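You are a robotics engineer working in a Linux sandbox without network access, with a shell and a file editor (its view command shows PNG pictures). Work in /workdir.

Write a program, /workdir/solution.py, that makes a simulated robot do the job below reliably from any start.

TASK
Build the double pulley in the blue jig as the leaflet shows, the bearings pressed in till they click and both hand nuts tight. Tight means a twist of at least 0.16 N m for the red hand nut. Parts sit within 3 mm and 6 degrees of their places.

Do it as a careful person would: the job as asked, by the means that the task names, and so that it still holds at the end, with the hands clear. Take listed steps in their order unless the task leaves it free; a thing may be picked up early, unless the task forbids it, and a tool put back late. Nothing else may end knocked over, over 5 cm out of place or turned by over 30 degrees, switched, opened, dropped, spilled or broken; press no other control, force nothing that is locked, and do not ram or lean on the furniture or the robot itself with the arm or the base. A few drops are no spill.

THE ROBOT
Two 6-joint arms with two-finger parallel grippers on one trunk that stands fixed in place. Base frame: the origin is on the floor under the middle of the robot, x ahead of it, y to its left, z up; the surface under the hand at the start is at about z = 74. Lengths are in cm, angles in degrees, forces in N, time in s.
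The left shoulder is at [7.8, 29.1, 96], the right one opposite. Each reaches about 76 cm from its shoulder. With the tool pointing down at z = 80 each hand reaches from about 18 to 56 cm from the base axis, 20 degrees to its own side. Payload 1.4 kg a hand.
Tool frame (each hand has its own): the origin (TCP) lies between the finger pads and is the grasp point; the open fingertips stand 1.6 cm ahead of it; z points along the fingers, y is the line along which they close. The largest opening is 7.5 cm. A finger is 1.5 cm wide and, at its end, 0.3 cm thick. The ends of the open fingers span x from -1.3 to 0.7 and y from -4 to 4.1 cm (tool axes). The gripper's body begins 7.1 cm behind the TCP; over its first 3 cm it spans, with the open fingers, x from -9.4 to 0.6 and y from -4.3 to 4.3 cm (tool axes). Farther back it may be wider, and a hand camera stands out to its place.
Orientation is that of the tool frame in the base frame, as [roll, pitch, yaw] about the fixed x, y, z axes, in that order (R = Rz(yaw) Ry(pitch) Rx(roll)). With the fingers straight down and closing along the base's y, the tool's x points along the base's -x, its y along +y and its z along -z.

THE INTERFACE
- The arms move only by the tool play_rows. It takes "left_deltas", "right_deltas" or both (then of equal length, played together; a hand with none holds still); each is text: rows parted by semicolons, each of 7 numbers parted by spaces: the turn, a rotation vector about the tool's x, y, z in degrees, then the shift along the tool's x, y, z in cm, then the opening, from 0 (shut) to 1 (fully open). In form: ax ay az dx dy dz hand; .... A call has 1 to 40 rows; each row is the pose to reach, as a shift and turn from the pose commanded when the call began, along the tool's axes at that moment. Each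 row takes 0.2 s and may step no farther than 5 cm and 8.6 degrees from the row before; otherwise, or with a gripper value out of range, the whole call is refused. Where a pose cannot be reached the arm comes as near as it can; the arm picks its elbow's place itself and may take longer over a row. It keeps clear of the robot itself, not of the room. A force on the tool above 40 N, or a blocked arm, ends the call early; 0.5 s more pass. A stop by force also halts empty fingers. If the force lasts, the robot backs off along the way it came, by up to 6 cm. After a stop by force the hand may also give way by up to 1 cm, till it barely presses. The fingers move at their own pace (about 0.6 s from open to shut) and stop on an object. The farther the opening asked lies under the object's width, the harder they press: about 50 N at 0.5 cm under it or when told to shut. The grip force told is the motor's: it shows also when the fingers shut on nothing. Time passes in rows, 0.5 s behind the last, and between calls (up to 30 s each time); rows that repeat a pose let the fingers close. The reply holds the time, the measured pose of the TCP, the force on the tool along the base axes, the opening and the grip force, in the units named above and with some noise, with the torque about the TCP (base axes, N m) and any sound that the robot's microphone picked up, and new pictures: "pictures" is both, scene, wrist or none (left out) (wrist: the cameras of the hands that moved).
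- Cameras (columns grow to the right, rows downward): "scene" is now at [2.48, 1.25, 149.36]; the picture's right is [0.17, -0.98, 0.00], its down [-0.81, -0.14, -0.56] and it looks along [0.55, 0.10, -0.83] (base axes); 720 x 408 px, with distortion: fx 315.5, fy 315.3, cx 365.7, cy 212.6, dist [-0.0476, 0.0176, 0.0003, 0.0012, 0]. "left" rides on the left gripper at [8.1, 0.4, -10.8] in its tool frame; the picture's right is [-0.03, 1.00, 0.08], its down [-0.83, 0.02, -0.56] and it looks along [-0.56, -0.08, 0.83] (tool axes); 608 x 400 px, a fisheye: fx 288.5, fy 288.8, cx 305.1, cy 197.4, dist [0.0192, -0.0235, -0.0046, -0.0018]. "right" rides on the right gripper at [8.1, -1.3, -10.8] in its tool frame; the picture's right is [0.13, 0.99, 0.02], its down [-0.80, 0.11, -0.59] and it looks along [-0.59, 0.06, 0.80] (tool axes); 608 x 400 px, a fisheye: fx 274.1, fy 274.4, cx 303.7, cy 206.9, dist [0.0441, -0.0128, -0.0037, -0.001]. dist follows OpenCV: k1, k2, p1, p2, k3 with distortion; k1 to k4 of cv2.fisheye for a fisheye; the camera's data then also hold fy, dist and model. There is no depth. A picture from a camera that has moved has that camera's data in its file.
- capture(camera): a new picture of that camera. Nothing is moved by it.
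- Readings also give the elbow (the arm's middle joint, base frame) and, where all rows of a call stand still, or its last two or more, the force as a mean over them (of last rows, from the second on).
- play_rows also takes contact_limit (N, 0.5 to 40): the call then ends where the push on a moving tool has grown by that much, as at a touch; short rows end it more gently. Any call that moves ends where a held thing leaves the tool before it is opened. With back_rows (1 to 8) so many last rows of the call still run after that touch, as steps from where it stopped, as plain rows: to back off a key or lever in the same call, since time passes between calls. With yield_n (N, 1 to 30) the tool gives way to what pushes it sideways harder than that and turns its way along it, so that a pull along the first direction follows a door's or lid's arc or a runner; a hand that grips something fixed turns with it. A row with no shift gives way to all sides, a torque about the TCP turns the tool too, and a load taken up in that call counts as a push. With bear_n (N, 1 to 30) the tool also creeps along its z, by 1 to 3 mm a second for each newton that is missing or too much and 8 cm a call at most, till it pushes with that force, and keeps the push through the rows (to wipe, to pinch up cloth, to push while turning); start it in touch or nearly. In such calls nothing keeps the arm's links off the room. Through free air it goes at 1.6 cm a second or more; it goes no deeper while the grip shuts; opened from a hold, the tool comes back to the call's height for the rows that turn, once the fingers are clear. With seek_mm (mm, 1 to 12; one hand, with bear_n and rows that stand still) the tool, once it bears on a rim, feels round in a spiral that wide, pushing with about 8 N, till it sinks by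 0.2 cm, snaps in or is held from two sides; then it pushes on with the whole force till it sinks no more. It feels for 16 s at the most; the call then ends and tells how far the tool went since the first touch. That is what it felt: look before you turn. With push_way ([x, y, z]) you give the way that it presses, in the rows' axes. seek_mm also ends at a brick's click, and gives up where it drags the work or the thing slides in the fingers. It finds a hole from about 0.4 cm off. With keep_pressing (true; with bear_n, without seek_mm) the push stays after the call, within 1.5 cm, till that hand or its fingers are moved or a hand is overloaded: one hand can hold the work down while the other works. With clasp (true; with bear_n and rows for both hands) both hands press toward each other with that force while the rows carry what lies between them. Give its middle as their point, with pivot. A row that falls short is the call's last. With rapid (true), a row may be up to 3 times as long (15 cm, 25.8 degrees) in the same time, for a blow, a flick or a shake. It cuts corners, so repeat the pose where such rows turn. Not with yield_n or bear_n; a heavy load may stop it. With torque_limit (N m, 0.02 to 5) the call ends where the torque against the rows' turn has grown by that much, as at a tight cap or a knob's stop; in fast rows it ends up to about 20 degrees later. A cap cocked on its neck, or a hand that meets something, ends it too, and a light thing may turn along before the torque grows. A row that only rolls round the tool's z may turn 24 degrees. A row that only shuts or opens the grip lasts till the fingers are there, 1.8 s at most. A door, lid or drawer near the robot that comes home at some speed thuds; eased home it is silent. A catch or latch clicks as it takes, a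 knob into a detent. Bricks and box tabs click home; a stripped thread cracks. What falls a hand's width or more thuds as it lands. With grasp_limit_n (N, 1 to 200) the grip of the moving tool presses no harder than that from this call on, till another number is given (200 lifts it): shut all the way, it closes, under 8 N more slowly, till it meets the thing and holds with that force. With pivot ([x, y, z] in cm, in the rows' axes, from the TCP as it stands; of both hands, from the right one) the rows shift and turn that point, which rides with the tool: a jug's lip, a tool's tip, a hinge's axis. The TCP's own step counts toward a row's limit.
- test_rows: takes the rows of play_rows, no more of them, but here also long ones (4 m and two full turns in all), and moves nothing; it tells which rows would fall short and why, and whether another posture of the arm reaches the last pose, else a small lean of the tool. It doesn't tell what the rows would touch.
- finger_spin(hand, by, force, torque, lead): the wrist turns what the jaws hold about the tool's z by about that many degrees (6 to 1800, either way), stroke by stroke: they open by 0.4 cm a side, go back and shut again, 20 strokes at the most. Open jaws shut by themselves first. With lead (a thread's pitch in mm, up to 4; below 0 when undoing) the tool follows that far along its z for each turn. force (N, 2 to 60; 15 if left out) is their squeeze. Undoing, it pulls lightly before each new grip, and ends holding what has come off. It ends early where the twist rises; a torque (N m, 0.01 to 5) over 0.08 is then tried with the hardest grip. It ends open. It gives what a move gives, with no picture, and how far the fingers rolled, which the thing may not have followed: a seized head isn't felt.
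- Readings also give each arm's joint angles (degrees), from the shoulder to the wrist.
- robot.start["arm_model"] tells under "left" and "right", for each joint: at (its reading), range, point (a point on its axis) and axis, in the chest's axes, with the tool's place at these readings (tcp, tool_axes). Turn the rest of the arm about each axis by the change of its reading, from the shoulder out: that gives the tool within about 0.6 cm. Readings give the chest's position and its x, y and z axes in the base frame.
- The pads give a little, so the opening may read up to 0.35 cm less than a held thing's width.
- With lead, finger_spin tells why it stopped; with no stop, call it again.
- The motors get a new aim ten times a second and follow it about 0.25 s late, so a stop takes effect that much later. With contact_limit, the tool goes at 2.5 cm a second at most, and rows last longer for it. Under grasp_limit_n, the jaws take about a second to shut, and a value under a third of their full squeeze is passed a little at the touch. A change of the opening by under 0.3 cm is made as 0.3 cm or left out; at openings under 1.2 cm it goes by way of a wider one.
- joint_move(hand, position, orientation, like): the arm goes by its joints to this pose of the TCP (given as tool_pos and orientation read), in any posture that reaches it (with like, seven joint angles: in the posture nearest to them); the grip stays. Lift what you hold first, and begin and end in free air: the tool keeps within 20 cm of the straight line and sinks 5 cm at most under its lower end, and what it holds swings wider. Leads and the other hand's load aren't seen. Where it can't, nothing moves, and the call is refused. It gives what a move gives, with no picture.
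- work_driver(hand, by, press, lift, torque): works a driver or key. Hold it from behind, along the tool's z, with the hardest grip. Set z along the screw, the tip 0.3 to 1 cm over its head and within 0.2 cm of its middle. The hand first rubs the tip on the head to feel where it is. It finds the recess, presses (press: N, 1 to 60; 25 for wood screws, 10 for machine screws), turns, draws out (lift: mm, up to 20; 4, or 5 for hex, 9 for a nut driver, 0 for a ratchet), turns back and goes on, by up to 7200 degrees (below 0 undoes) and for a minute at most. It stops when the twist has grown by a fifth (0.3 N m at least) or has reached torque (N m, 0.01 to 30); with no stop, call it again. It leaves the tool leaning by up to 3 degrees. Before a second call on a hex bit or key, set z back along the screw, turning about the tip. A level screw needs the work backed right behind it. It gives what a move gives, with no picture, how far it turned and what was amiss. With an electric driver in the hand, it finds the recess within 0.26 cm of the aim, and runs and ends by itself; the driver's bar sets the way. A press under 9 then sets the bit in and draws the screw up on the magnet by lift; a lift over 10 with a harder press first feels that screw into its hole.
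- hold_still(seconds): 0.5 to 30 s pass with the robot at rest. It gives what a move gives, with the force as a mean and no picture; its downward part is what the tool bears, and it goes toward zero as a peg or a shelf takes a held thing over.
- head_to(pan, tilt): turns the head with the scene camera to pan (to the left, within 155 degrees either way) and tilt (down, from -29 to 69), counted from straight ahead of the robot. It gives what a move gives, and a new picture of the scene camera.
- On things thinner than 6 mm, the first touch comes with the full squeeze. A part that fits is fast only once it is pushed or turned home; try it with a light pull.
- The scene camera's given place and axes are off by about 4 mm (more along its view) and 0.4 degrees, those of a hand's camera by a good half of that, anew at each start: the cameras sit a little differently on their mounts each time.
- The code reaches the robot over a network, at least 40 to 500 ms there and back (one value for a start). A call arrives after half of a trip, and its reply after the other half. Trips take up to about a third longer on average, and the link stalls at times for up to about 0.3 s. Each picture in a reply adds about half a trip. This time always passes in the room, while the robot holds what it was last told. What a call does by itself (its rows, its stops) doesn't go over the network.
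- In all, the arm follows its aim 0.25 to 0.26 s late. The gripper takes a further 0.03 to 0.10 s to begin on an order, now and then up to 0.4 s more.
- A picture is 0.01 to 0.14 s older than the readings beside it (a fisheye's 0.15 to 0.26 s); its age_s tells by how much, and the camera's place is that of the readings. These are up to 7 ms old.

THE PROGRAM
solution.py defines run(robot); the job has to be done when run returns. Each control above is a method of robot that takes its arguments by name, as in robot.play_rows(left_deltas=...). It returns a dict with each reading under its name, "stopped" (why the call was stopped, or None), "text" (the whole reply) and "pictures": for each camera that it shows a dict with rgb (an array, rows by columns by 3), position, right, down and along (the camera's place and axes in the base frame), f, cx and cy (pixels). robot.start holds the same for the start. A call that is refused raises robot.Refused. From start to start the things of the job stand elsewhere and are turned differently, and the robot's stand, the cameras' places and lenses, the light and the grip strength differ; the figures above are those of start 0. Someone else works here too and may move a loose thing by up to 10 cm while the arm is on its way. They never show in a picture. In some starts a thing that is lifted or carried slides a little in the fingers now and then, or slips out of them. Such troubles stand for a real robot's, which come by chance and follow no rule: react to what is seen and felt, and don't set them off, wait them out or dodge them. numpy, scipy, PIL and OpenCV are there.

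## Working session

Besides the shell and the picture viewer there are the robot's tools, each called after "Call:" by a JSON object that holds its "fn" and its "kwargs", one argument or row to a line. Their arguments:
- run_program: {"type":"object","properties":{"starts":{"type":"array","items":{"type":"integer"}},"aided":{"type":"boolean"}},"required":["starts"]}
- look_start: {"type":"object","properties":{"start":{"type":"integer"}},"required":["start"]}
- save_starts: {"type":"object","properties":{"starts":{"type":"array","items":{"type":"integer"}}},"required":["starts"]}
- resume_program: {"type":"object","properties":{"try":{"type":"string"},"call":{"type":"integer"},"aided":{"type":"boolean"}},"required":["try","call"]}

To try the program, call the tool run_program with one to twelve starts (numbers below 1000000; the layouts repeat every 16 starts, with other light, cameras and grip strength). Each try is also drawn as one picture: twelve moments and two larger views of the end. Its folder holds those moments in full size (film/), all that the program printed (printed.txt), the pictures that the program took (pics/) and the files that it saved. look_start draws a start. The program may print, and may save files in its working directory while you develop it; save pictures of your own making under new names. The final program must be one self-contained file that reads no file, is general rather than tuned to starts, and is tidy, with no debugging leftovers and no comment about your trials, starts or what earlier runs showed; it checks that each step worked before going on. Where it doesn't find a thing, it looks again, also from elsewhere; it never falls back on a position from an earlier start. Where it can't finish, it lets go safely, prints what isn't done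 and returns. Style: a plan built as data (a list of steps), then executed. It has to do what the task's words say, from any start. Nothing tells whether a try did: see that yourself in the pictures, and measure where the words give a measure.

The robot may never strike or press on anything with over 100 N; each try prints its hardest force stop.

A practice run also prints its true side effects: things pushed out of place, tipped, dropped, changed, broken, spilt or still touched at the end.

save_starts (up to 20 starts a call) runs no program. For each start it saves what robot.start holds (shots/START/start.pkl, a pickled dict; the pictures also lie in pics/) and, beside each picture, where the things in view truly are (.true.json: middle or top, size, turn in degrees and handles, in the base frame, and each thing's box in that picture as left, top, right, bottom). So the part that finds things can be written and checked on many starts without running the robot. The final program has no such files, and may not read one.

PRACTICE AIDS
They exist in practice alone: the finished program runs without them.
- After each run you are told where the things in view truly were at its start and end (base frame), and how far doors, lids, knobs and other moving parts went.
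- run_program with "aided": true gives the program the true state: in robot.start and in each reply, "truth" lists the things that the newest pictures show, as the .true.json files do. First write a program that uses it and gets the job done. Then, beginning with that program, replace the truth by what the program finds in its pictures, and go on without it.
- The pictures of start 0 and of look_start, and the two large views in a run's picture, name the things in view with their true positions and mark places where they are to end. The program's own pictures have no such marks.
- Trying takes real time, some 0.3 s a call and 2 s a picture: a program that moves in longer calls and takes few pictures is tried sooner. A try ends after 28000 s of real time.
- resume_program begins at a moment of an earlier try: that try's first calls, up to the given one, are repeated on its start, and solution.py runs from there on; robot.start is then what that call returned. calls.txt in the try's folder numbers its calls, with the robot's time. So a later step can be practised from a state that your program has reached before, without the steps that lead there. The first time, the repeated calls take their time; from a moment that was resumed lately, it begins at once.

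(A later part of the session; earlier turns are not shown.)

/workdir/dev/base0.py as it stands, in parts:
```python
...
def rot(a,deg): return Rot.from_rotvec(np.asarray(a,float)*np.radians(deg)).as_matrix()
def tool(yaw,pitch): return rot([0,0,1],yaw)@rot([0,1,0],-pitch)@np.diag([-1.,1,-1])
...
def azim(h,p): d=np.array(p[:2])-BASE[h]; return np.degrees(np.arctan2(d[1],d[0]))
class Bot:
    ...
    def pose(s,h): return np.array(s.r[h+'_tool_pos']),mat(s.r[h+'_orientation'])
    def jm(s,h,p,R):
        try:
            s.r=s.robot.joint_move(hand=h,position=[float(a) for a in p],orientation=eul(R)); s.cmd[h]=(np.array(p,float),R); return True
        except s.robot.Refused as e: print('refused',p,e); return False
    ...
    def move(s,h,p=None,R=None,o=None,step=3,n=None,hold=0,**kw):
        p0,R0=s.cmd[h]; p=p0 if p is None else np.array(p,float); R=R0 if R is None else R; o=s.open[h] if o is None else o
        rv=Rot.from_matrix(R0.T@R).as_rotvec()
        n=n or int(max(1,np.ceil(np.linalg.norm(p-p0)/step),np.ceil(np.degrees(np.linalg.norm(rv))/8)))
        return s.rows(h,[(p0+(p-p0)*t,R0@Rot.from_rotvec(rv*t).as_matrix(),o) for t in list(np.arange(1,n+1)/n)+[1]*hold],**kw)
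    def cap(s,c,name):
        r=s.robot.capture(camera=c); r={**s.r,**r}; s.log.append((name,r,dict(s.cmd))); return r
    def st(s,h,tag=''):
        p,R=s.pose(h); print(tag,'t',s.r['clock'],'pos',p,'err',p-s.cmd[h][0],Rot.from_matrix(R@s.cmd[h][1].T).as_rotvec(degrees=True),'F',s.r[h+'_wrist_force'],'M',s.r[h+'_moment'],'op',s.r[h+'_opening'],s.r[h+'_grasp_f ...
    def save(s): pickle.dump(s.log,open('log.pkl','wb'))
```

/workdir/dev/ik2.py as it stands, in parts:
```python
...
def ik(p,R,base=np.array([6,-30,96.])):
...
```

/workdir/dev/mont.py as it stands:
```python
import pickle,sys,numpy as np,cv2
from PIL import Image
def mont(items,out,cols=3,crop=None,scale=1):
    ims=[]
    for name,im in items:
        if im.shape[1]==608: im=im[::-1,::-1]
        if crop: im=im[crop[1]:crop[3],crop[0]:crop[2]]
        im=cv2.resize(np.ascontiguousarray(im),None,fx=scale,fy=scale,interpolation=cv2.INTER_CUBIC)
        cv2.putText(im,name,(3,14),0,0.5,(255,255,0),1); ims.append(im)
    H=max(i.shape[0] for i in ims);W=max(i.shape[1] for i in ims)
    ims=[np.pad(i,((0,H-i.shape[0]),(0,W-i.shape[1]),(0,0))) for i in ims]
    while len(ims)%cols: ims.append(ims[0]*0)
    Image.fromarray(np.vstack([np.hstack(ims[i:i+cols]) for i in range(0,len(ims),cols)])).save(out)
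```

View /workdir/dev/v0.png

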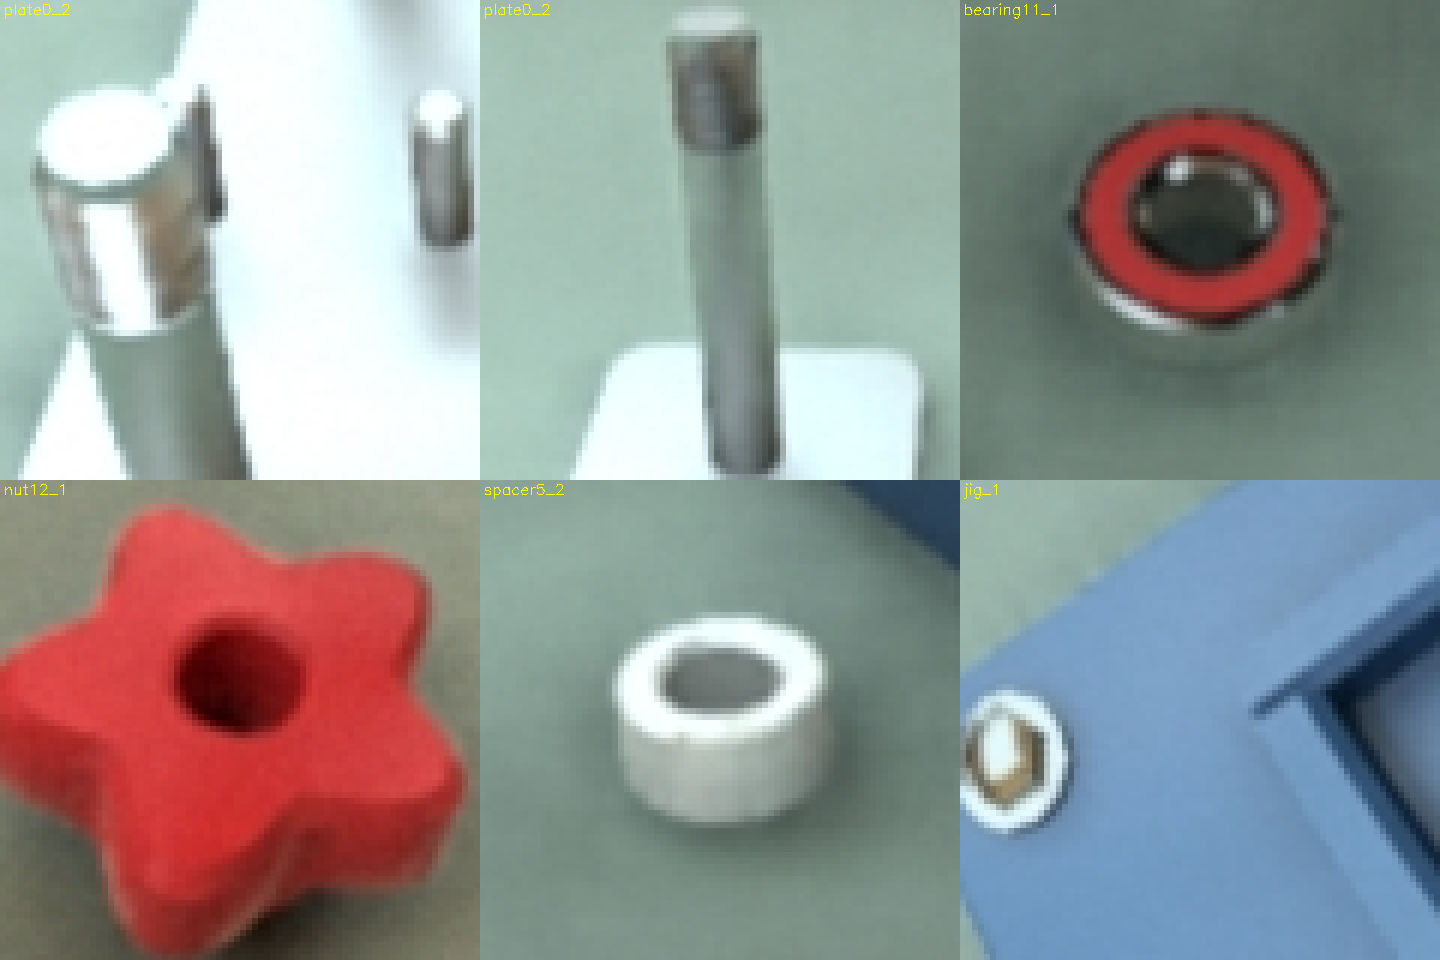

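```bash
cd /workdir && cat > dev/e3.py <<'E'
def run(robot):
    b=Bot(robot)
    b.jm('right',[22,-55,98],tool(-55,0)); b.jm('left',[22,55,98],tool(55,0))
    for pan in (-22,0,22):
        r=robot.head_to(pan=pan,tilt=58); b.log.append((f'scene{pan}',r,None))
    # own fingers over bare table
    for h,p in (('left',[42,52,82]),('right',[45,-38,82])):
        b.jm(h,p,tool(azim(h,p),-5))
        for o in (1,.75,.5,.25,0,1):
            b.move(h,o=o,hold=3); b.cap(h,f'fing{o}'); b.st(h,'fing')
    # the right gripper seen by the left camera
    b.jm('left',[36,9,93],tool(-90,35))
    for k,(yaw,pitch) in enumerate(((0,0),(45,0),(90,0),(135,0))):
        b.jm('right',[38 if yaw<80 else 35,-5,83],tool(yaw,pitch)); b.cap('left',f'other{k}')
    b.move('right',o=0,hold=3); b.jm('right',[35,-5,83],tool(90,0)); b.cap('left','other4'); b.move('right',o=1,hold=3)
    b.move('right',b.cmd['right'][0]+[0,-10,10])
    b.jm('right',[22,-55,98],tool(-55,0))
    h='left'
    b.jm(h,[47,4,84],tool(-30,18)); b.cap(h,'small'); b.st(h,'small')
    R=rot([0,0,1],-30)
    for ax in range(3):
        for d in (.1,.1,.1,.1,.1,.1,-.1,-.1,-.1,-.1,-.1,-.1):
            b.move(h,b.cmd[h][0]+R[:,ax]*d); b.cap(h,'small'); print(ax,d,R.T@(b.pose(h)[0]-[47,4,84]),end=' '); b.st(h)
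    rng=np.random.default_rng(0)
    for h in ('left','right'):
        n=0
        while n<22:
            p=np.array([rng.uniform(38,54),rng.uniform(-8,30)*(1 if h=='left' else -1),rng.uniform(85,94)])
            if b.jm(h,p,tool(azim(h,p)+rng.uniform(-80,50)*(1 if h=='left' else -1),rng.uniform(-15,30))): b.cap(h,'rand'); n+=1
        b.jm(h,[22,55*(1 if h=='left' else -1),98],tool(55*(1 if h=='left' else -1),0))
    b.save()
E
cat dev/base0.py dev/e3.py > solution.py
```

```text
(no output)
```

Call:
{"fn": "run_program", "kwargs": {
  "starts": [6],
  "aided": true
}}

```text
start 6: the program ran to its end; ended at 220 s after 234 calls; force stops 0; side effects: none; picture: runs/007_start6/film.png
truly, at the start (base frame, cm): studded side plate middle [54.4, 37.4, 76.4], turned -11.0 degrees; orange cable guard middle [33.5, 27.5, 75.3], turned -29.0 degrees; drilled side plate middle [51.9, -21.8, 74.6], turned -65.0 degrees; brass bush middle [46.6, 24.8, 74.3], turned -55.0 degrees; black pulley wheel middle [37.9, 35.9, 74.3], turned -4.0 degrees; white spacer middle [45.1, 19.1, 73.7], turned 48.0 degrees; brass bush middle [31.6, 13.5, 74.3], turned 45.0 degrees; black pulley wheel middle [39.2, -21.2, 74.3], turned 107.0 degrees; white spacer middle [36.8, -9.8, 73.7], turned -110.0 degrees; ball bearing middle [53.0, 8.4, 73.7], turned -149.0 degrees; red hand nut middle [32.4, -31.1, 74.4], turned -173.0 degrees; ball bearing middle [30.9, 8.7, 73.7], turned -105.0 degrees; red hand nut middle [33.0, 0.2, 74.4], turned 67.0 degrees; plate rest middle [52.2, -22.1, 73.8], turned -92.0 degrees
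truly, at the end (base frame, cm): studded side plate middle [54.4, 37.4, 76.4], turned -11.0 degrees; orange cable guard middle [33.5, 27.5, 75.3], turned -29.0 degrees; drilled side plate middle [51.9, -21.8, 74.6], turned -65.0 degrees; brass bush middle [46.6, 24.8, 74.3], turned -55.0 degrees; black pulley wheel middle [37.9, 35.9, 74.3], turned -4.0 degrees; white spacer middle [45.1, 19.1, 73.7], turned 48.0 degrees; brass bush middle [31.6, 13.5, 74.3], turned 45.0 degrees; black pulley wheel middle [39.2, -21.2, 74.3], turned 107.0 degrees; white spacer middle [36.8, -9.8, 73.7], turned -110.0 degrees; ball bearing middle [53.0, 8.4, 73.7], turned -149.0 degrees; red hand nut middle [32.4, -31.1, 74.4], turned -173.0 degrees; ball bearing middle [30.9, 8.7, 73.7], turned -105.0 degrees; red hand nut middle [33.0, 0.2, 74.4], turned 67.0 degrees
02] op 7.5 0.1
2 -0.1 [-0.09  0.08  0.21]  t 108.6 pos [46.96  4.12 84.21] err [-0.04  0.12 -0.29] [ 0.15  0.26 -0.1 ] F [0.9, -0.4, -0.2] M [-0.04, -0.02, -0.01] op 7.5 0.1
2 -0.1 [-0.08  0.08  0.2 ]  t 110.2 pos [46.97  4.11 84.2 ] err [-0.03  0.11 -0.2 ] [ 0.15  0.26 -0.1 ] F [0.1, 0.0, 1.3] M [-0.01, 0.03, -0.06] op 7.5 0.0
2 -0.1 [-0.05  0.09  0.19]  t 111.8 pos [47.    4.1  84.19] err [ 0.    0.1  -0.11] [ 0.15  0.26 -0.1 ] F [0.1, 0.3, 0.8] M [0.0, 0.03, -0.03] op 7.5 0.1
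2 -0.1 [-0.01  0.06  0.21]  t 113.5 pos [47.02  4.06 84.21] err [0.02 0.06 0.01] [ 0.1   0.17 -0.1 ] F [0.3, -0.9, -0.5] M [0.02, 0.04, -0.04] op 7.5 0.1
2 -0.1 [0.02 0.07 0.21]  t 115.0 pos [47.05  4.05 84.21] err [0.05 0.05 0.11] [ 0.05  0.09 -0.1 ] F [0.0, 0.7, -0.5] M [-0.02, 0.01, -0.04] op 7.5 0.1
2 -0.1 [0.04 0.08 0.2 ]  t 116.5 pos [47.08  4.05 84.2 ] err [0.08 0.05 0.2 ] [-0.   0.  -0.1] F [-0.1, 0.9, 1.5] M [0.0, -0.01, 0.0] op 7.5 0.1
refused [51.05 -7.9  92.72] it found no way there; nothing moved
refused [47.14  4.23 90.35] it found no way there; nothing moved
refused [52.24  0.63 90.61] it found no way there; nothing moved
refused [50.59  1.1  92.89] it found no way there; nothing moved
refused [44.47 -0.46 85.82] it found no way there; nothing moved
refused [48.75 -0.42 93.48] it found no way there; nothing moved
refused [50.12 10.9  89.76] it found no way there; nothing moved
refused [53.32 -2.35 93.75] it found no way there; nothing moved
refused [45.68  0.83 92.22] it found no way there; nothing moved
refused [47.83 -6.92 91.47] it found no way there; nothing moved
refused [43.51  8.35 93.69] it found no way there; nothing moved
refused [47.38 13.06 92.29] it found no way there; nothing moved
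refused [52.56 -6.36 92.4 ] it found no way there; nothing moved
refused [49.24 27.86 86.14] it found no way there; nothing moved
refused [47.14  7.76 91.95] it found no way there; nothing moved
refused [52.65  3.16 85.66] it found no way there; nothing moved
refused [49.37 -9.49 89.57] it found no way there; nothing moved
refused [50.79 -4.25 92.17] it found no way there; nothing moved
refused [ 44.68 -12.57  86.01] it found no way there; nothing moved
refused [49.23 -3.17 91.91] it found no way there; nothing moved
refused [44.26  5.2  89.29] it found no way there; nothing moved
refused [ 51.22 -12.22  92.32] it found no way there; nothing moved
refused [43.25  1.33 91.07] it found no way there; nothing moved
refused [53.1   0.43 89.61] it found no way there; nothing moved
```

```bash
cd /workdir; python3 - <<'E'
import sys; sys.path.insert(0,'dev')
from mont import *
from ik2 import *
np.set_printoptions(precision=2,suppress=True,linewidth=170)
L=pickle.load(open('runs/007_start6/log.pkl','rb'))
it=[(n,list(r['pictures'].values())[0]['rgb']) for n,r,c in L]
mont([i for i in it if i[0].startswith('other')],'dev/v0.png',crop=(120,40,460,380),scale=1.6)
mont([i for i in it if i[0] in('fing0.5','fing0','fing0.25')],'dev/v1.png',crop=(150,90,450,290),scale=1.7)
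for n,r,c in L:
    if n=='small':
        q,_=ik(*c['left'],base=np.array([6,30,96.])); qm,_=ik(np.array(r['left_tool_pos']),Rot.from_euler('xyz',r['left_orientation'],degrees=True).as_matrix(),base=np.array([6,30,96.]))
        Z=rot([0,0,1],-30).T
        print(Z@(c['left'][0]-[47,4,84]),Z@(np.array(r['left_tool_pos'])-[47,4,84]),qm-q,r['left_wrist_force'])
E
```

```text
[0. 0. 0.] [ 0.03  0.21 -0.02] [ 0.25 -0.24  0.51 -0.58  0.07  0.24] [-2.7, 1.8, 0.7]
[ 0.1 -0.   0. ] [0.02 0.07 0.02] [ 0.08 -0.42  0.73 -0.51  0.08  0.27] [-2.5, 1.7, 0.2]
[ 0.2 -0.   0. ] [ 0.28 -0.    0.14] [ 0.   -0.3   0.26 -0.36  0.08  0.29] [-1.6, 0.9, 0.2]
[ 0.3 -0.   0. ] [0.42 0.02 0.14] [ 0.03 -0.21  0.1  -0.29  0.06  0.22] [-1.5, 1.1, 0.0]
[ 0.4 -0.   0. ] [0.43 0.01 0.16] [ 0.01 -0.42  0.43 -0.41  0.08  0.3 ] [-1.1, 1.3, 0.3]
[ 0.5 -0.   0. ] [0.56 0.   0.2 ] [ 0.01 -0.27  0.05 -0.09  0.05  0.2 ] [-1.4, 1.2, -0.3]
[ 0.6 -0.   0. ] [0.65 0.06 0.22] [ 0.07 -0.33  0.12 -0.09  0.07  0.26] [-0.8, 1.9, -0.7]
[ 0.5 -0.   0. ] [0.65 0.06 0.24] [ 0.08 -0.19 -0.16 -0.05  0.07  0.27] [0.5, 0.1, 0.4]
[ 0.4 -0.   0. ] [0.61 0.02 0.21] [ 0.04  0.1  -0.62  0.22  0.09  0.32] [1.3, -0.6, 0.9]
[ 0.3 -0.   0. ] [ 0.33  0.04 -0.1 ] [ 0.06  0.34 -0.41  0.26  0.12  0.34] [1.3, -0.3, 0.5]
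[ 0.2 -0.   0. ] [ 0.2   0.02 -0.29] [ 0.04  0.68 -0.59  0.41  0.12  0.32] [0.7, -0.4, -0.4]
[ 0.1 -0.   0. ] [ 0.03  0.02 -0.32] [ 0.03  0.64 -0.47  0.42  0.12  0.31] [2.0, -1.0, 0.2]
[0. 0. 0.] [-0.1   0.05 -0.39] [ 0.07  0.71 -0.43  0.42  0.11  0.25] [3.4, -1.7, -0.6]
[-0.   0.1  0. ] [-0.14  0.22 -0.45] [0.18 0.53 0.03 0.03 0.18 0.17] [1.2, -0.8, 0.6]
[-0.   0.2  0. ] [-0.15  0.19 -0.44] [-0.01  0.53  0.02  0.05  0.05  0.08] [0.4, -0.6, -0.4]
[-0.   0.3  0. ] [-0.12  0.29 -0.42] [-0.01  0.58 -0.12  0.14  0.02 -0.02] [0.8, -1.8, 0.1]
[-0.   0.4  0. ] [-0.13  0.3  -0.37] [-0.12  0.44  0.02  0.04 -0.02 -0.12] [2.9, -2.1, -1.5]
[-0.   0.5  0. ] [-0.12  0.33 -0.38] [-0.2   0.46  0.02  0.03 -0.01 -0.1 ] [-0.6, 1.1, -1.9]
[-0.   0.6  0. ] [-0.16  0.37 -0.41] [-0.27  0.5   0.    0.1  -0.06 -0.27] [-0.2, -1.0, -0.3]
[-0.   0.5  0. ] [-0.16  0.37 -0.41] [-0.15  0.49  0.01  0.1  -0.03 -0.15] [1.4, -0.3, -1.0]
[-0.   0.4  0. ] [-0.14  0.32 -0.37] [-0.09  0.4   0.09  0.01 -0.01 -0.09] [1.9, -1.0, -0.2]
[-0.   0.3  0. ] [-0.15  0.32 -0.39] [ 0.02  0.38  0.17 -0.05  0.02  0.02] [0.9, -1.4, -0.3]
[-0.   0.2  0. ] [-0.12  0.16 -0.42] [-0.04  0.49  0.06 -0.05  0.07  0.15] [-2.4, 2.7, -0.3]
[-0.   0.1  0. ] [-0.12  0.13 -0.41] [ 0.04  0.47  0.07 -0.04  0.09  0.22] [-4.5, 4.2, -0.5]
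[0. 0. 0.] [-0.11  0.1  -0.32] [ 0.12  0.32  0.14 -0.06  0.11  0.3 ] [0.0, 0.8, -2.1]
[0.  0.  0.1] [-0.05  0.23 -0.31] [ 0.27  0.52 -0.01 -0.11  0.1   0.26] [-5.0, 3.9, 0.5]
[0.  0.  0.2] [-0.06  0.17 -0.26] [ 0.21  0.52  0.11 -0.23  0.11  0.29] [-4.3, 2.6, -0.8]
[0.  0.  0.3] [-0.07  0.11 -0.23] [ 0.13  0.54  0.23 -0.38  0.09  0.22] [0.7, -0.2, -0.7]
[0.  0.  0.4] [-0.17  0.11 -0.15] [ 0.14  0.52  0.29 -0.21  0.09  0.22] [0.1, 1.0, -1.0]
[0.  0.  0.5] [-0.19  0.19 -0.1 ] [ 0.23  0.58  0.28 -0.17  0.1   0.21] [-4.9, 2.1, -0.9]
[0.  0.  0.6] [-0.08  0.08  0.24] [ 0.1   0.31  0.26 -0.27  0.07  0.19] [1.4, -1.3, -0.4]
[0.  0.  0.5] [-0.09  0.08  0.21] [ 0.1   0.23  0.22 -0.16  0.07  0.19] [0.9, -0.4, -0.2]
[0.  0.  0.4] [-0.08  0.08  0.2 ] [0.1  0.22 0.05 0.03 0.07 0.19] [0.1, 0.0, 1.3]
[0.  0.  0.3] [-0.05  0.09  0.19] [ 0.11  0.24 -0.2   0.26  0.08  0.19] [0.1, 0.3, 0.8]
[0.  0.  0.2] [-0.01  0.06  0.21] [ 0.08  0.16 -0.33  0.37  0.06  0.17] [0.3, -0.9, -0.5]
[0.  0.  0.1] [0.02 0.07 0.21] [ 0.09  0.07 -0.4   0.42  0.06  0.18] [0.0, 0.7, -0.5]
[0. 0. 0.] [0.04 0.08 0.2 ] [ 0.1  -0.02 -0.43  0.45  0.06  0.19] [-0.1, 0.9, 1.5]
```

View /workdir/dev/v0.png

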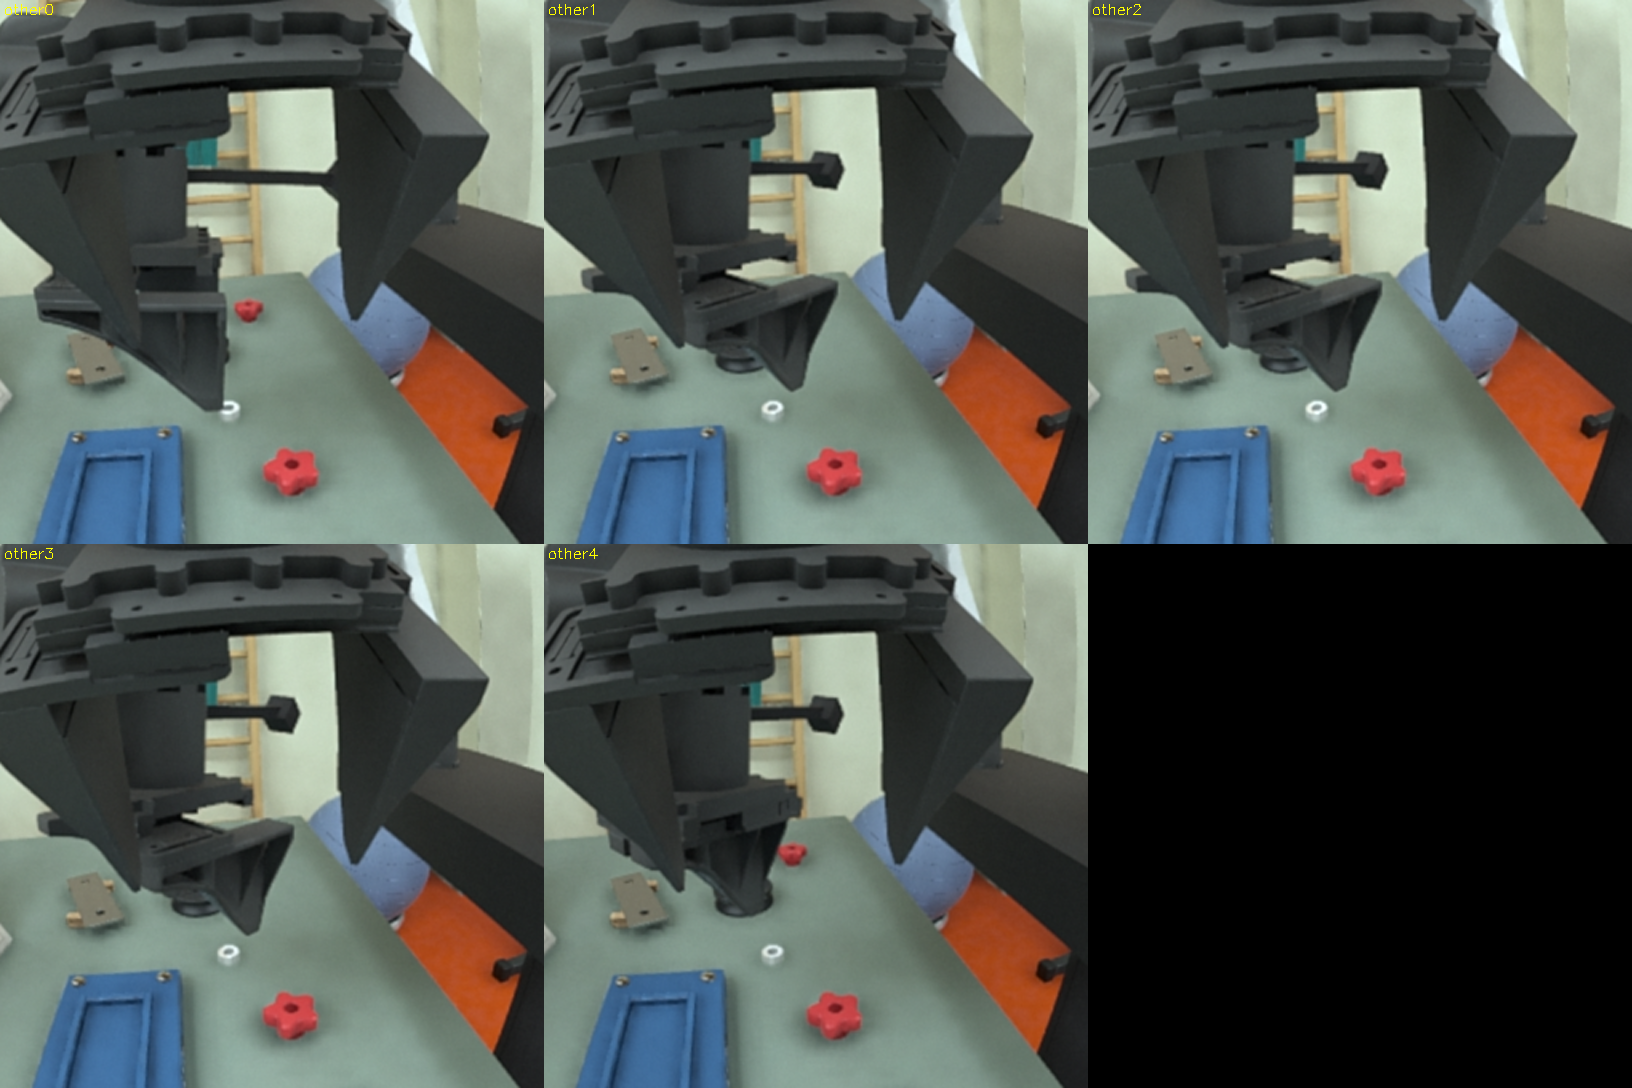

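View /workdir/dev/v1.png

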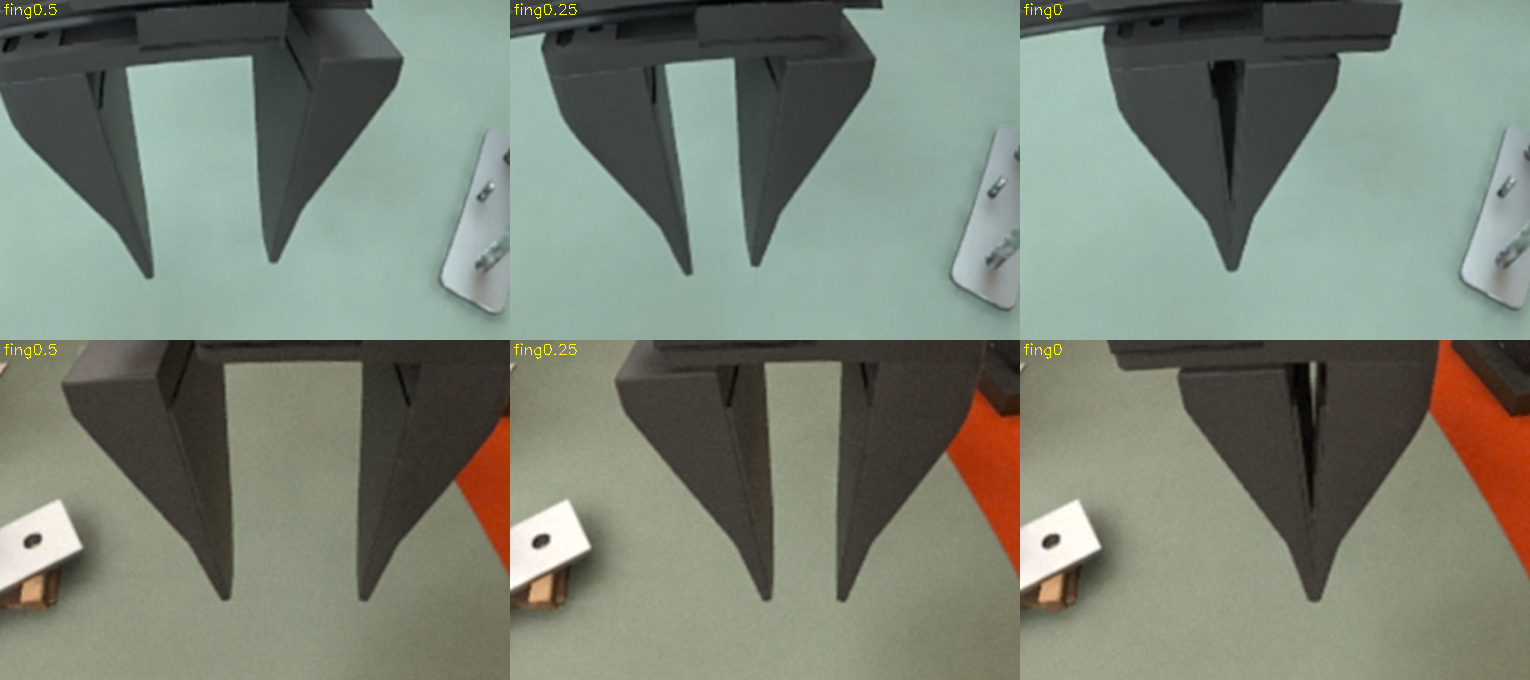

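```bash
mkdir -p /workdir/src && cd /workdir
cat > src/a_geometry.py <<'E'
import itertools
from dataclasses import dataclass, field

import cv2
import numpy as np
from scipy.spatial.transform import Rotation

# --------------------------------------------------------------------------------------
# Poses. Lengths are in cm, angles in degrees unless a name says otherwise.
# --------------------------------------------------------------------------------------

X, Y, Z = np.eye(3)


def rotation(vector_rad):
    return cv2.Rodrigues(np.asarray(vector_rad, float))[0]


def turn(axis, angle):
    return rotation(np.radians(angle) * np.asarray(axis))


def rotation_vector(matrix):
    """The rotation vector of a matrix, in radians."""
    skew = (matrix - matrix.T)[[2, 0, 1], [1, 2, 0]] / 2
    sine, cosine = np.linalg.norm(skew), (np.trace(matrix) - 1) / 2
    if cosine < 0:
        return Rotation.from_matrix(matrix).as_rotvec()
    return skew * (np.arctan2(sine, cosine) / sine if sine > 1e-9 else 1.0)


def pose(position=(0, 0, 0), axes=np.eye(3)):
    matrix = np.eye(4)
    matrix[:3, :3], matrix[:3, 3] = axes, position
    return matrix


def inverse(matrix):
    return pose(-matrix[:3, :3].T @ matrix[:3, 3], matrix[:3, :3].T)


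def apply(matrix, points):
    return np.asarray(points) @ matrix[:3, :3].T + matrix[:3, 3]


def nudged(matrix, step):
    """The pose shifted by step[:3] and turned about its own origin by step[3:] (radians)."""
    return pose(matrix[:3, 3] + step[:3], rotation(step[3:]) @ matrix[:3, :3])


def shifted(matrix, shift):
    return pose(matrix[:3, 3] + shift, matrix[:3, :3])


def difference(to, start):
    """The step that nudges one pose into another."""
    return np.concatenate([to[:3, 3] - start[:3, 3], rotation_vector(to[:3, :3] @ start[:3, :3].T)])


def unit(vectors):
    return vectors / (np.linalg.norm(vectors, axis=-1, keepdims=True) + 1e-12)


def heading(vector):
    return np.degrees(np.arctan2(vector[1], vector[0]))


def wrapped(angle, period=360.0):
    return (angle + period / 2) % period - period / 2


def tilt(matrix):
    return np.degrees(np.arccos(np.clip(matrix[2, 2], -1, 1)))


E
cat > src/b_shapes.py <<'E'
# --------------------------------------------------------------------------------------
# Shapes. Every thing is a stack of upright prisms, with its origin under its middle.
# --------------------------------------------------------------------------------------

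TABLE, BLUE, STEEL, ORANGE, BRASS, BLACK, RED, WHITE = range(8)


def circle(radius, x=0.0, y=0.0):
    angles = np.linspace(0, 2 * np.pi, int(20 + 10 * round(radius + 0.2)), endpoint=False)
    return np.c_[x + radius * np.cos(angles), y + radius * np.sin(angles)]


def oblong(length, width, corner=0.02):
    arcs = []
    for quarter, signs in enumerate([(1, 1), (-1, 1), (-1, -1), (1, -1)]):
        angles = (quarter + np.linspace(0, 1, 4)) * np.pi / 2
        centre = np.multiply(signs, [length / 2 - corner, width / 2 - corner])
        arcs.append(centre + corner * np.c_[np.cos(angles), np.sin(angles)])
    return np.vstack(arcs)


def star(radius, wave, ripple):
    angles = np.linspace(0, 2 * np.pi, 60, endpoint=False)
    radii = radius + wave * np.cos(5 * angles) + ripple * np.cos(10 * angles)
    return np.c_[radii * np.cos(angles), radii * np.sin(angles)]


class Prism:
    """An outline with holes, drawn up from low to high. Of its edges, those named in
    `shows` (top, bottom, sides) can be found in pictures."""

    def __init__(self, material, outline, low, high, holes=(), shows="top bottom sides"):
        self.material, self.low, self.high, self.shows = material, low, high, shows
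        self.loops = [outline] + [hole[::-1] for hole in holes]
        self.starts = np.vstack(self.loops)
        self.ends = np.vstack([np.roll(loop, -1, axis=0) for loop in self.loops])
        self.centre = np.r_[outline.mean(axis=0), (low + high) / 2]
        self.radius = np.hypot(np.linalg.norm(outline - self.centre[:2], axis=1).max(), (high - low) / 2)

    def cast(self, eye, rays):
        """For unit rays from an eye: the distance to the prism, and the normal there."""
        distance, normal = np.full(len(rays), np.inf), np.zeros((len(rays), 3))
        offset = self.centre - eye
        near = np.flatnonzero(offset @ offset - (rays @ offset) ** 2 < self.radius ** 2)
        if not len(near):
            return distance, normal
        dx, dy, dz = rays[near].T[:, :, None]
        a, b = self.starts - eye[:2], self.ends - eye[:2]
        side_a, side_b = dx * a[:, 1] - dy * a[:, 0], dx * b[:, 1] - dy * b[:, 0]
        with np.errstate(divide="ignore", invalid="ignore"):
            slab = (np.array([self.low, self.high]) - eye[2]) / dz
            crossing = (a[:, 0] * b[:, 1] - a[:, 1] * b[:, 0]) / (side_b - side_a)
        enter, leave = np.maximum(slab.min(axis=1), 0), slab.max(axis=1)
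        crosses = ((side_a > 0) != (side_b > 0)) & (crossing > enter[:, None])
        crossing = np.where(crosses, crossing, np.inf)
        on_cap = crosses.sum(axis=1) % 2 == 1
        first = np.where(on_cap, enter, crossing.min(axis=1))
        distance[near] = np.where(first < leave, first, np.inf)
        wall = unit((b - a)[crossing.argmin(axis=1)])
        normal[near] = np.where(on_cap[:, None], Z, np.c_[wall[:, 1], -wall[:, 0], np.zeros(len(near))])
        return distance, normal

    def edges(self, eye, spacing):
        """Points on the edges and on the outline seen from an eye, as rows of place and tangent."""
        rows = [np.zeros((0, 6))]
        for loop in self.loops:
            sides = np.roll(loop, -1, axis=0) - loop
            lengths = np.linalg.norm(sides, axis=1)
            run = np.r_[0, np.cumsum(lengths)]
            count = max(8, int(run[-1] / spacing))
            along = (np.arange(count) + 0.5) * run[-1] / count
            side = np.searchsorted(run, along) - 1
            tangents = unit(sides[side])
            points = loop[side] + tangents * (along - run[side])[:, None]
            for name, level in (("top", self.high), ("bottom", self.low)):
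                if name in self.shows:
                    rows.append(np.c_[points, np.full(count, level), tangents, np.zeros(count)])
            count = int((self.high - self.low) / spacing)
            if "sides" in self.shows and count:
                facing = sides[:, 0] * (loop[:, 1] - eye[1]) > sides[:, 1] * (loop[:, 0] - eye[0])
                levels = self.low + (np.arange(count) + 0.5) * (self.high - self.low) / count
                for corner in loop[facing != np.roll(facing, 1)]:
                    rows.append(np.c_[np.tile(corner, (count, 1)), levels, np.tile(Z, (count, 1))])
        return np.vstack(rows)


E
cat > dev/dims.py <<'E'
D0=dict(jL=22,jW=10.2,jH=1.8,jc=.3,rL=14.3,rW=4.7,rT=.5,rH=.5,sx=9.8,sy=3.9,sr=.6,sh=.1,
 pL=14,pW=4.4,pT=.4,pc=.6,stx=4.5,sr1=.47,sr2=.5,sz1=5.3,sz2=6.45,piy=1.2,pir=.28,piz=1.9,
 gT=1.4,gW=4.2,gH=4.15,gr=.38,gy=1.2,
 cL=14,cW=4.4,cT=.4,cr=.55,cx=4.5,
 bR=1.3,bz=.7,br=.88,bH=2.15,bi=.54,
 wR=3.5,wH=2.1,wf=.4,wi=1.32,wh=1.9,wh2=2.2,wg=2.8,wz=.1,
 eR=1.3,eH=1.0,ei=.54,er1=1.15,er2=.72,
 aR=.95,aH=1.0,ai=.54,
 nR=1.75,nw=.35,nw2=0.0,nH=2.4,nz=1.2,nr=1.0,ni=.52)
def shapes(D,g):
    globals().update(g); d=type('D',(),D)
    S={}
    S['jig']=[Prism(BLUE,oblong(d.jL,d.jW,d.jc),0,d.jH),Prism(BLUE,oblong(d.rL+2*d.rT,d.rW+2*d.rT),d.jH,d.jH+d.rH,[oblong(d.rL,d.rW)])]+[Prism(STEEL,circle(d.sr,a*d.sx,b*d.sy),d.jH,d.jH+d.sh,shows='top') for a in(1,-1) for b in (1,-1)]
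    S['plate']=[Prism(STEEL,oblong(d.pL,d.pW,d.pc),0,d.pT)]+[p for a in (1,-1) for p in (Prism(STEEL,circle(d.sr1,a*d.stx),d.pT,d.sz1,shows='bottom sides'),Prism(STEEL,circle(d.sr2,a*d.stx),d.sz1,d.sz2),Prism(STEEL,circle(d.pir,0,a*d.piy),d.pT,d.piz))]
    S['guard']=[Prism(ORANGE,oblong(d.gT,d.gW,.08),0,d.gH,[circle(d.gr,0,a*d.gy) for a in (1,-1)])]
    S['cover']=[Prism(STEEL,oblong(d.cL,d.cW),0,d.cT,[circle(d.cr,a*d.cx) for a in (1,-1)])]
    S['bush']=[Prism(BRASS,circle(d.bR),0,d.bz,[circle(d.bi)]),Prism(BRASS,circle(d.br),d.bz,d.bH,[circle(d.bi)],'top sides')]
    S['wheel']=[Prism(BLACK,circle(d.wR),d.wz,d.wz+d.wf,[circle(.95)]),Prism(BLACK,circle(d.wg),d.wz+d.wf,d.wH-d.wf,[circle(d.wi)],''),Prism(BLACK,circle(d.wR),d.wH-d.wf,d.wH,[circle(d.wi)]),Prism(BLACK,circle(d.wh),d.wH,d.wh2,[circle(d.wi)],'top')]
    S['bearing']=[Prism(STEEL,circle(d.eR),0,d.eH,[circle(d.ei)],'bottom sides'),Prism(RED,circle(d.er1),d.eH-.1,d.eH+.01,[circle(d.er2)],'top')]
    S['spacer']=[Prism(WHITE,circle(d.aR),0,d.aH,[circle(d.ai)])]
    S['nut']=[Prism(RED,circle(d.nr),0,d.nz,[circle(d.ni)],'bottom sides'),Prism(RED,star(d.nR,d.nw,d.nw2),d.nz,d.nH,[circle(d.ni)])]
    return S
KIND={'studded side plate':'plate','orange cable guard':'guard','drilled side plate':'cover','brass bush':'bush','black pulley wheel':'wheel','white spacer':'spacer','ball bearing':'bearing','red hand nut':'nut'}
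E
cat > src/c_picture.py <<'E'
# --------------------------------------------------------------------------------------
# Pictures.
# --------------------------------------------------------------------------------------


class Picture:
    """One camera picture with its lens and the camera pose that the robot reports."""

    def __init__(self, data):
        self.rgb = cv2.GaussianBlur(np.asarray(data["rgb"], np.float32), (0, 0), 0.6)
        self.focal = np.array([data["f"], data.get("fy", data["f"])])
        self.centre = np.array([data["cx"], data["cy"]])
        self.fisheye = data.get("model") == "fisheye"
        self.dist = np.array(data.get("dist", np.zeros(5)), float)
        left, _, right = np.linalg.svd(np.array([data["right"], data["down"], data["along"]]).T)
        self.reported = pose(data["position"], left @ right)

    def project(self, points):
        """Pixels of points given in the camera's frame."""
        x, y, z = np.moveaxis(np.asarray(points), -1, 0)
        if self.fisheye:
            off_axis = np.hypot(x, y) + 1e-12
            angle = np.arctan2(off_axis, z)
            gain = angle * np.polyval([*self.dist[::-1], 1], np.minimum(angle, 1.3) ** 2) / off_axis
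            return np.stack([x * gain, y * gain], axis=-1) * self.focal + self.centre
        k1, k2, p1, p2, k3 = self.dist
        x, y = x / np.maximum(z, 1e-3), y / np.maximum(z, 1e-3)
        square = x * x + y * y
        gain = np.polyval([k3, k2, k1, 1], np.minimum(square, 2.5))
        return np.stack([x * gain + 2 * p1 * x * y + p2 * (square + 2 * x * x),
                         y * gain + 2 * p2 * x * y + p1 * (square + 2 * y * y)], axis=-1) * self.focal + self.centre

    def rays(self, pixels):
        """Unit rays in the camera's frame through pixels."""
        plain = ((np.asarray(pixels, float) - self.centre) / self.focal).reshape(-1, 1, 2)
        undistort = cv2.fisheye.undistortPoints if self.fisheye else cv2.undistortPoints
        return unit(np.c_[undistort(plain, np.eye(3), self.dist)[:, 0], np.ones(len(plain))])

    def contains(self, pixels, margin=4):
        size = np.array(self.rgb.shape[1::-1])
        inside = ((pixels >= margin) & (pixels <= size - 1 - margin)).all(axis=-1)
        if self.fisheye:
            inside &= np.linalg.norm((pixels - self.centre) / self.focal, axis=-1) < 1.03
        return inside

    def colours(self, pixels):
        """Colours at a two-dimensional array of pixels."""
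        return cv2.remap(self.rgb, np.asarray(pixels, np.float32), None, cv2.INTER_LINEAR,
                         borderMode=cv2.BORDER_REPLICATE)


E
cat > dev/load.py <<'E'
import glob,sys,pickle,json
sys.path.insert(0,'/workdir/dev')
def load(pat='[a-z]'):
    g={'__name__':'__main__'}
    for f in sorted(glob.glob(f'/workdir/src/{pat}_*.py')): exec(compile(open(f).read(),f,'exec'),g)
    g['np'].set_printoptions(precision=2,suppress=True,linewidth=190)
    return g
E
python3 - <<'E'
import sys; sys.path.insert(0,'dev')
from load import *; g=load('[abc]'); globals().update(g)
from PIL import Image
L=pickle.load(open('runs/007_start6/log.pkl','rb'))
p=Picture(L[1][1]['pictures']['scene'])
gx,gy=np.meshgrid(np.arange(80,20,-.1),np.arange(70,-70,-.1),indexing='ij')
im=p.colours(p.project(apply(inverse(p.reported),np.dstack([gx,gy,gx*0+75]))))
a=np.zeros((408,1400,3),np.uint8);a[:,:720]=L[1][1]['pictures']['scene']['rgb']
Image.fromarray(np.vstack([im.astype(np.uint8),a])).save('dev/v0.png')
E
```

```text
(no output)
```

View /workdir/dev/v0.png

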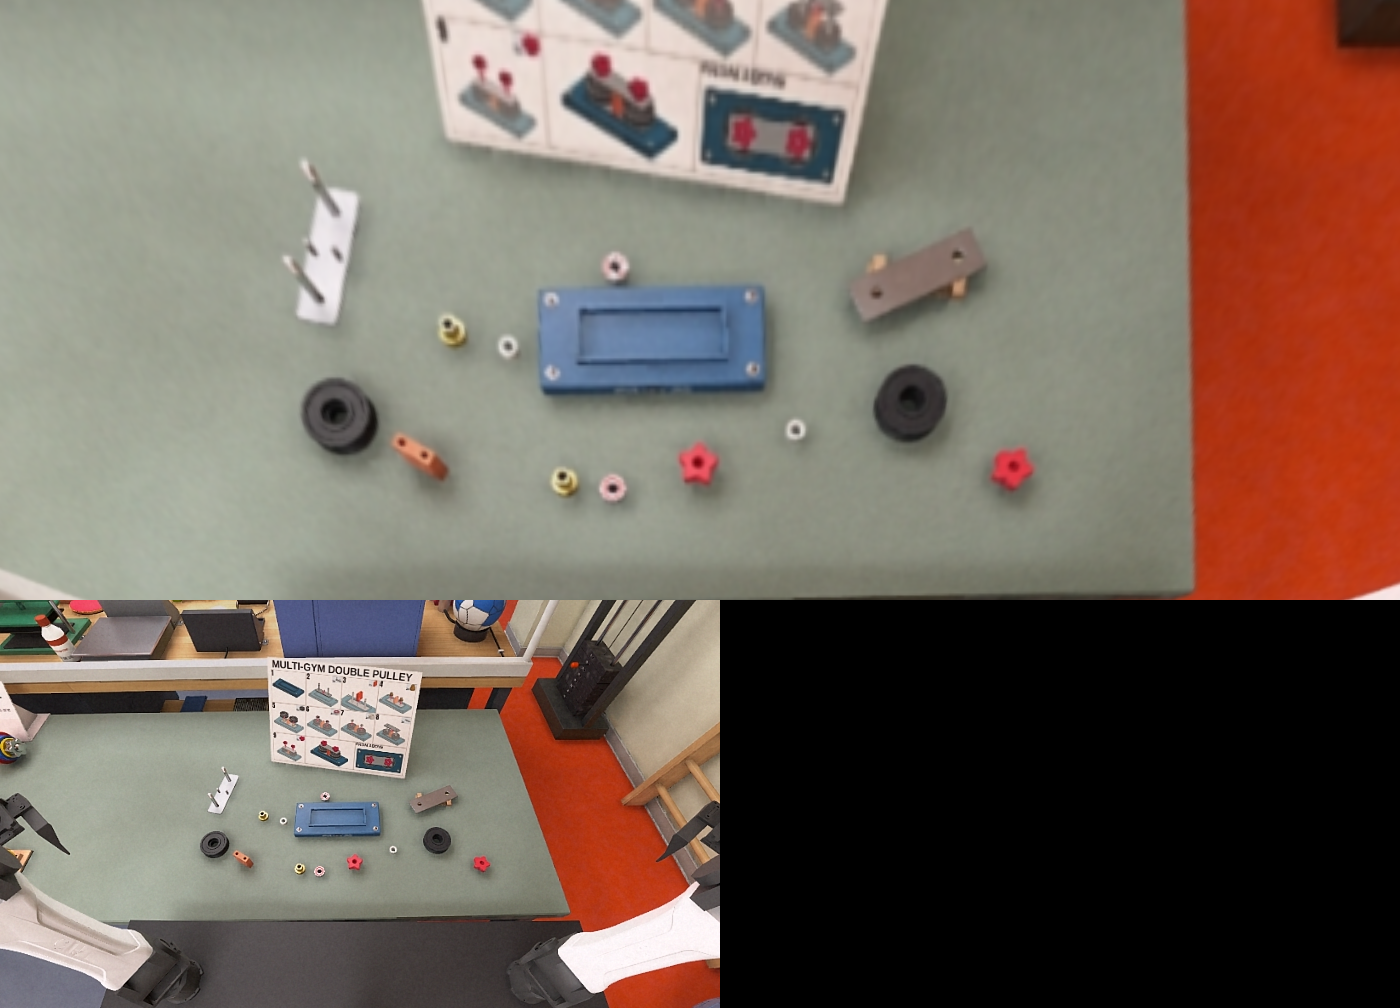

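```bash
cd /workdir && python3 - <<'E'
import sys; sys.path.insert(0,'dev')
from load import *; g=load('[abc]'); globals().update(g)
from mont import mont
L=pickle.load(open('runs/007_start6/log.pkl','rb'))
out=[]
def grid(im,x0,y0,sx,sy):
    im=np.clip(im*1.4,0,255).astype(np.uint8)
    for k in range(-12,12):
        u=int((k-x0)/sx);v=int((k-y0)/sy)
        cv2.line(im,(u,0),(u,2000),(255,0,0) if k==0 else (200,200,0),1);cv2.line(im,(0,v),(2000,v),(255,0,0) if k==0 else (200,200,0),1)
    return im
for h in ('left','right'):
  tips=[]
  for n,r,c in L:
    if n.startswith('fing') and h in r['pictures']:
        p=Picture(r['pictures'][h]); T=pose(r[h+'_tool_pos'],Rotation.from_euler('xyz',r[h+'_orientation'],degrees=True).as_matrix()); C=inverse(p.reported)@T; op=r[h+'_opening']
        if n=='fing0.5':
            gz,gy=np.meshgrid(np.arange(-6,2.5,.02),np.arange(-5.5,5.5,.02),indexing='ij')
            out.append((h+' front x=.5',grid(p.colours(p.project(apply(C,np.dstack([gz*0+.5,gy,gz])))),-5.5,-6,.02,.02)))
        if op>1:
            for s in (1,-1):
                u=p.project(apply(C,[.5,s*op/2,1.6])); x0,y0=(u-14).astype(int); w=cv2.resize(p.rgb[y0:y0+28,x0:x0+28,1],None,fx=8,fy=8,interpolation=cv2.INTER_CUBIC)
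                m=w<(np.percentile(w,3)+np.percentile(w,70))/2; yy,xx=np.nonzero(m); k=yy<yy.min()+10
                uv=np.array([x0+(xx[k].mean()+.5)/8-.5,y0+(yy.min()+.5)/8-.5]); tips.append((s,op,C[:3,:3].T@p.rays([uv])[0],inverse(C)[:3,3]))
  A=[];b=[]
  for s,op,d,o in tips:
      P=np.eye(3)-np.outer(d,d); A.append(P@np.c_[np.eye(3),s*Y]); b.append(P@(o-s*op/2*Y))
  A=np.vstack(A);b=np.concatenate(b);x=np.linalg.lstsq(A,b,rcond=None)[0]; print(h,x,np.abs(A@x-b).max())
for n,r,c in L:
    if n=='other0':
        h='right';p=Picture(r['pictures']['left']); T=pose(r[h+'_tool_pos'],Rotation.from_euler('xyz',r[h+'_orientation'],degrees=True).as_matrix()); C=inverse(p.reported)@T
        gz,gx=np.meshgrid(np.arange(-16,4,.03),np.arange(-12,12,.03),indexing='ij')
        out.append(('side y=4',grid(p.colours(p.project(apply(C,np.dstack([gx,gz*0+4.5,gz])))),-12,-16,.03,.03)))
mont(out,'dev/v0.png')
E
```

```text
left [ 0.67 -0.05  1.76  0.17] 0.02357048253497296
right [0.62 0.08 1.56 0.18] 0.039650413691460384
```

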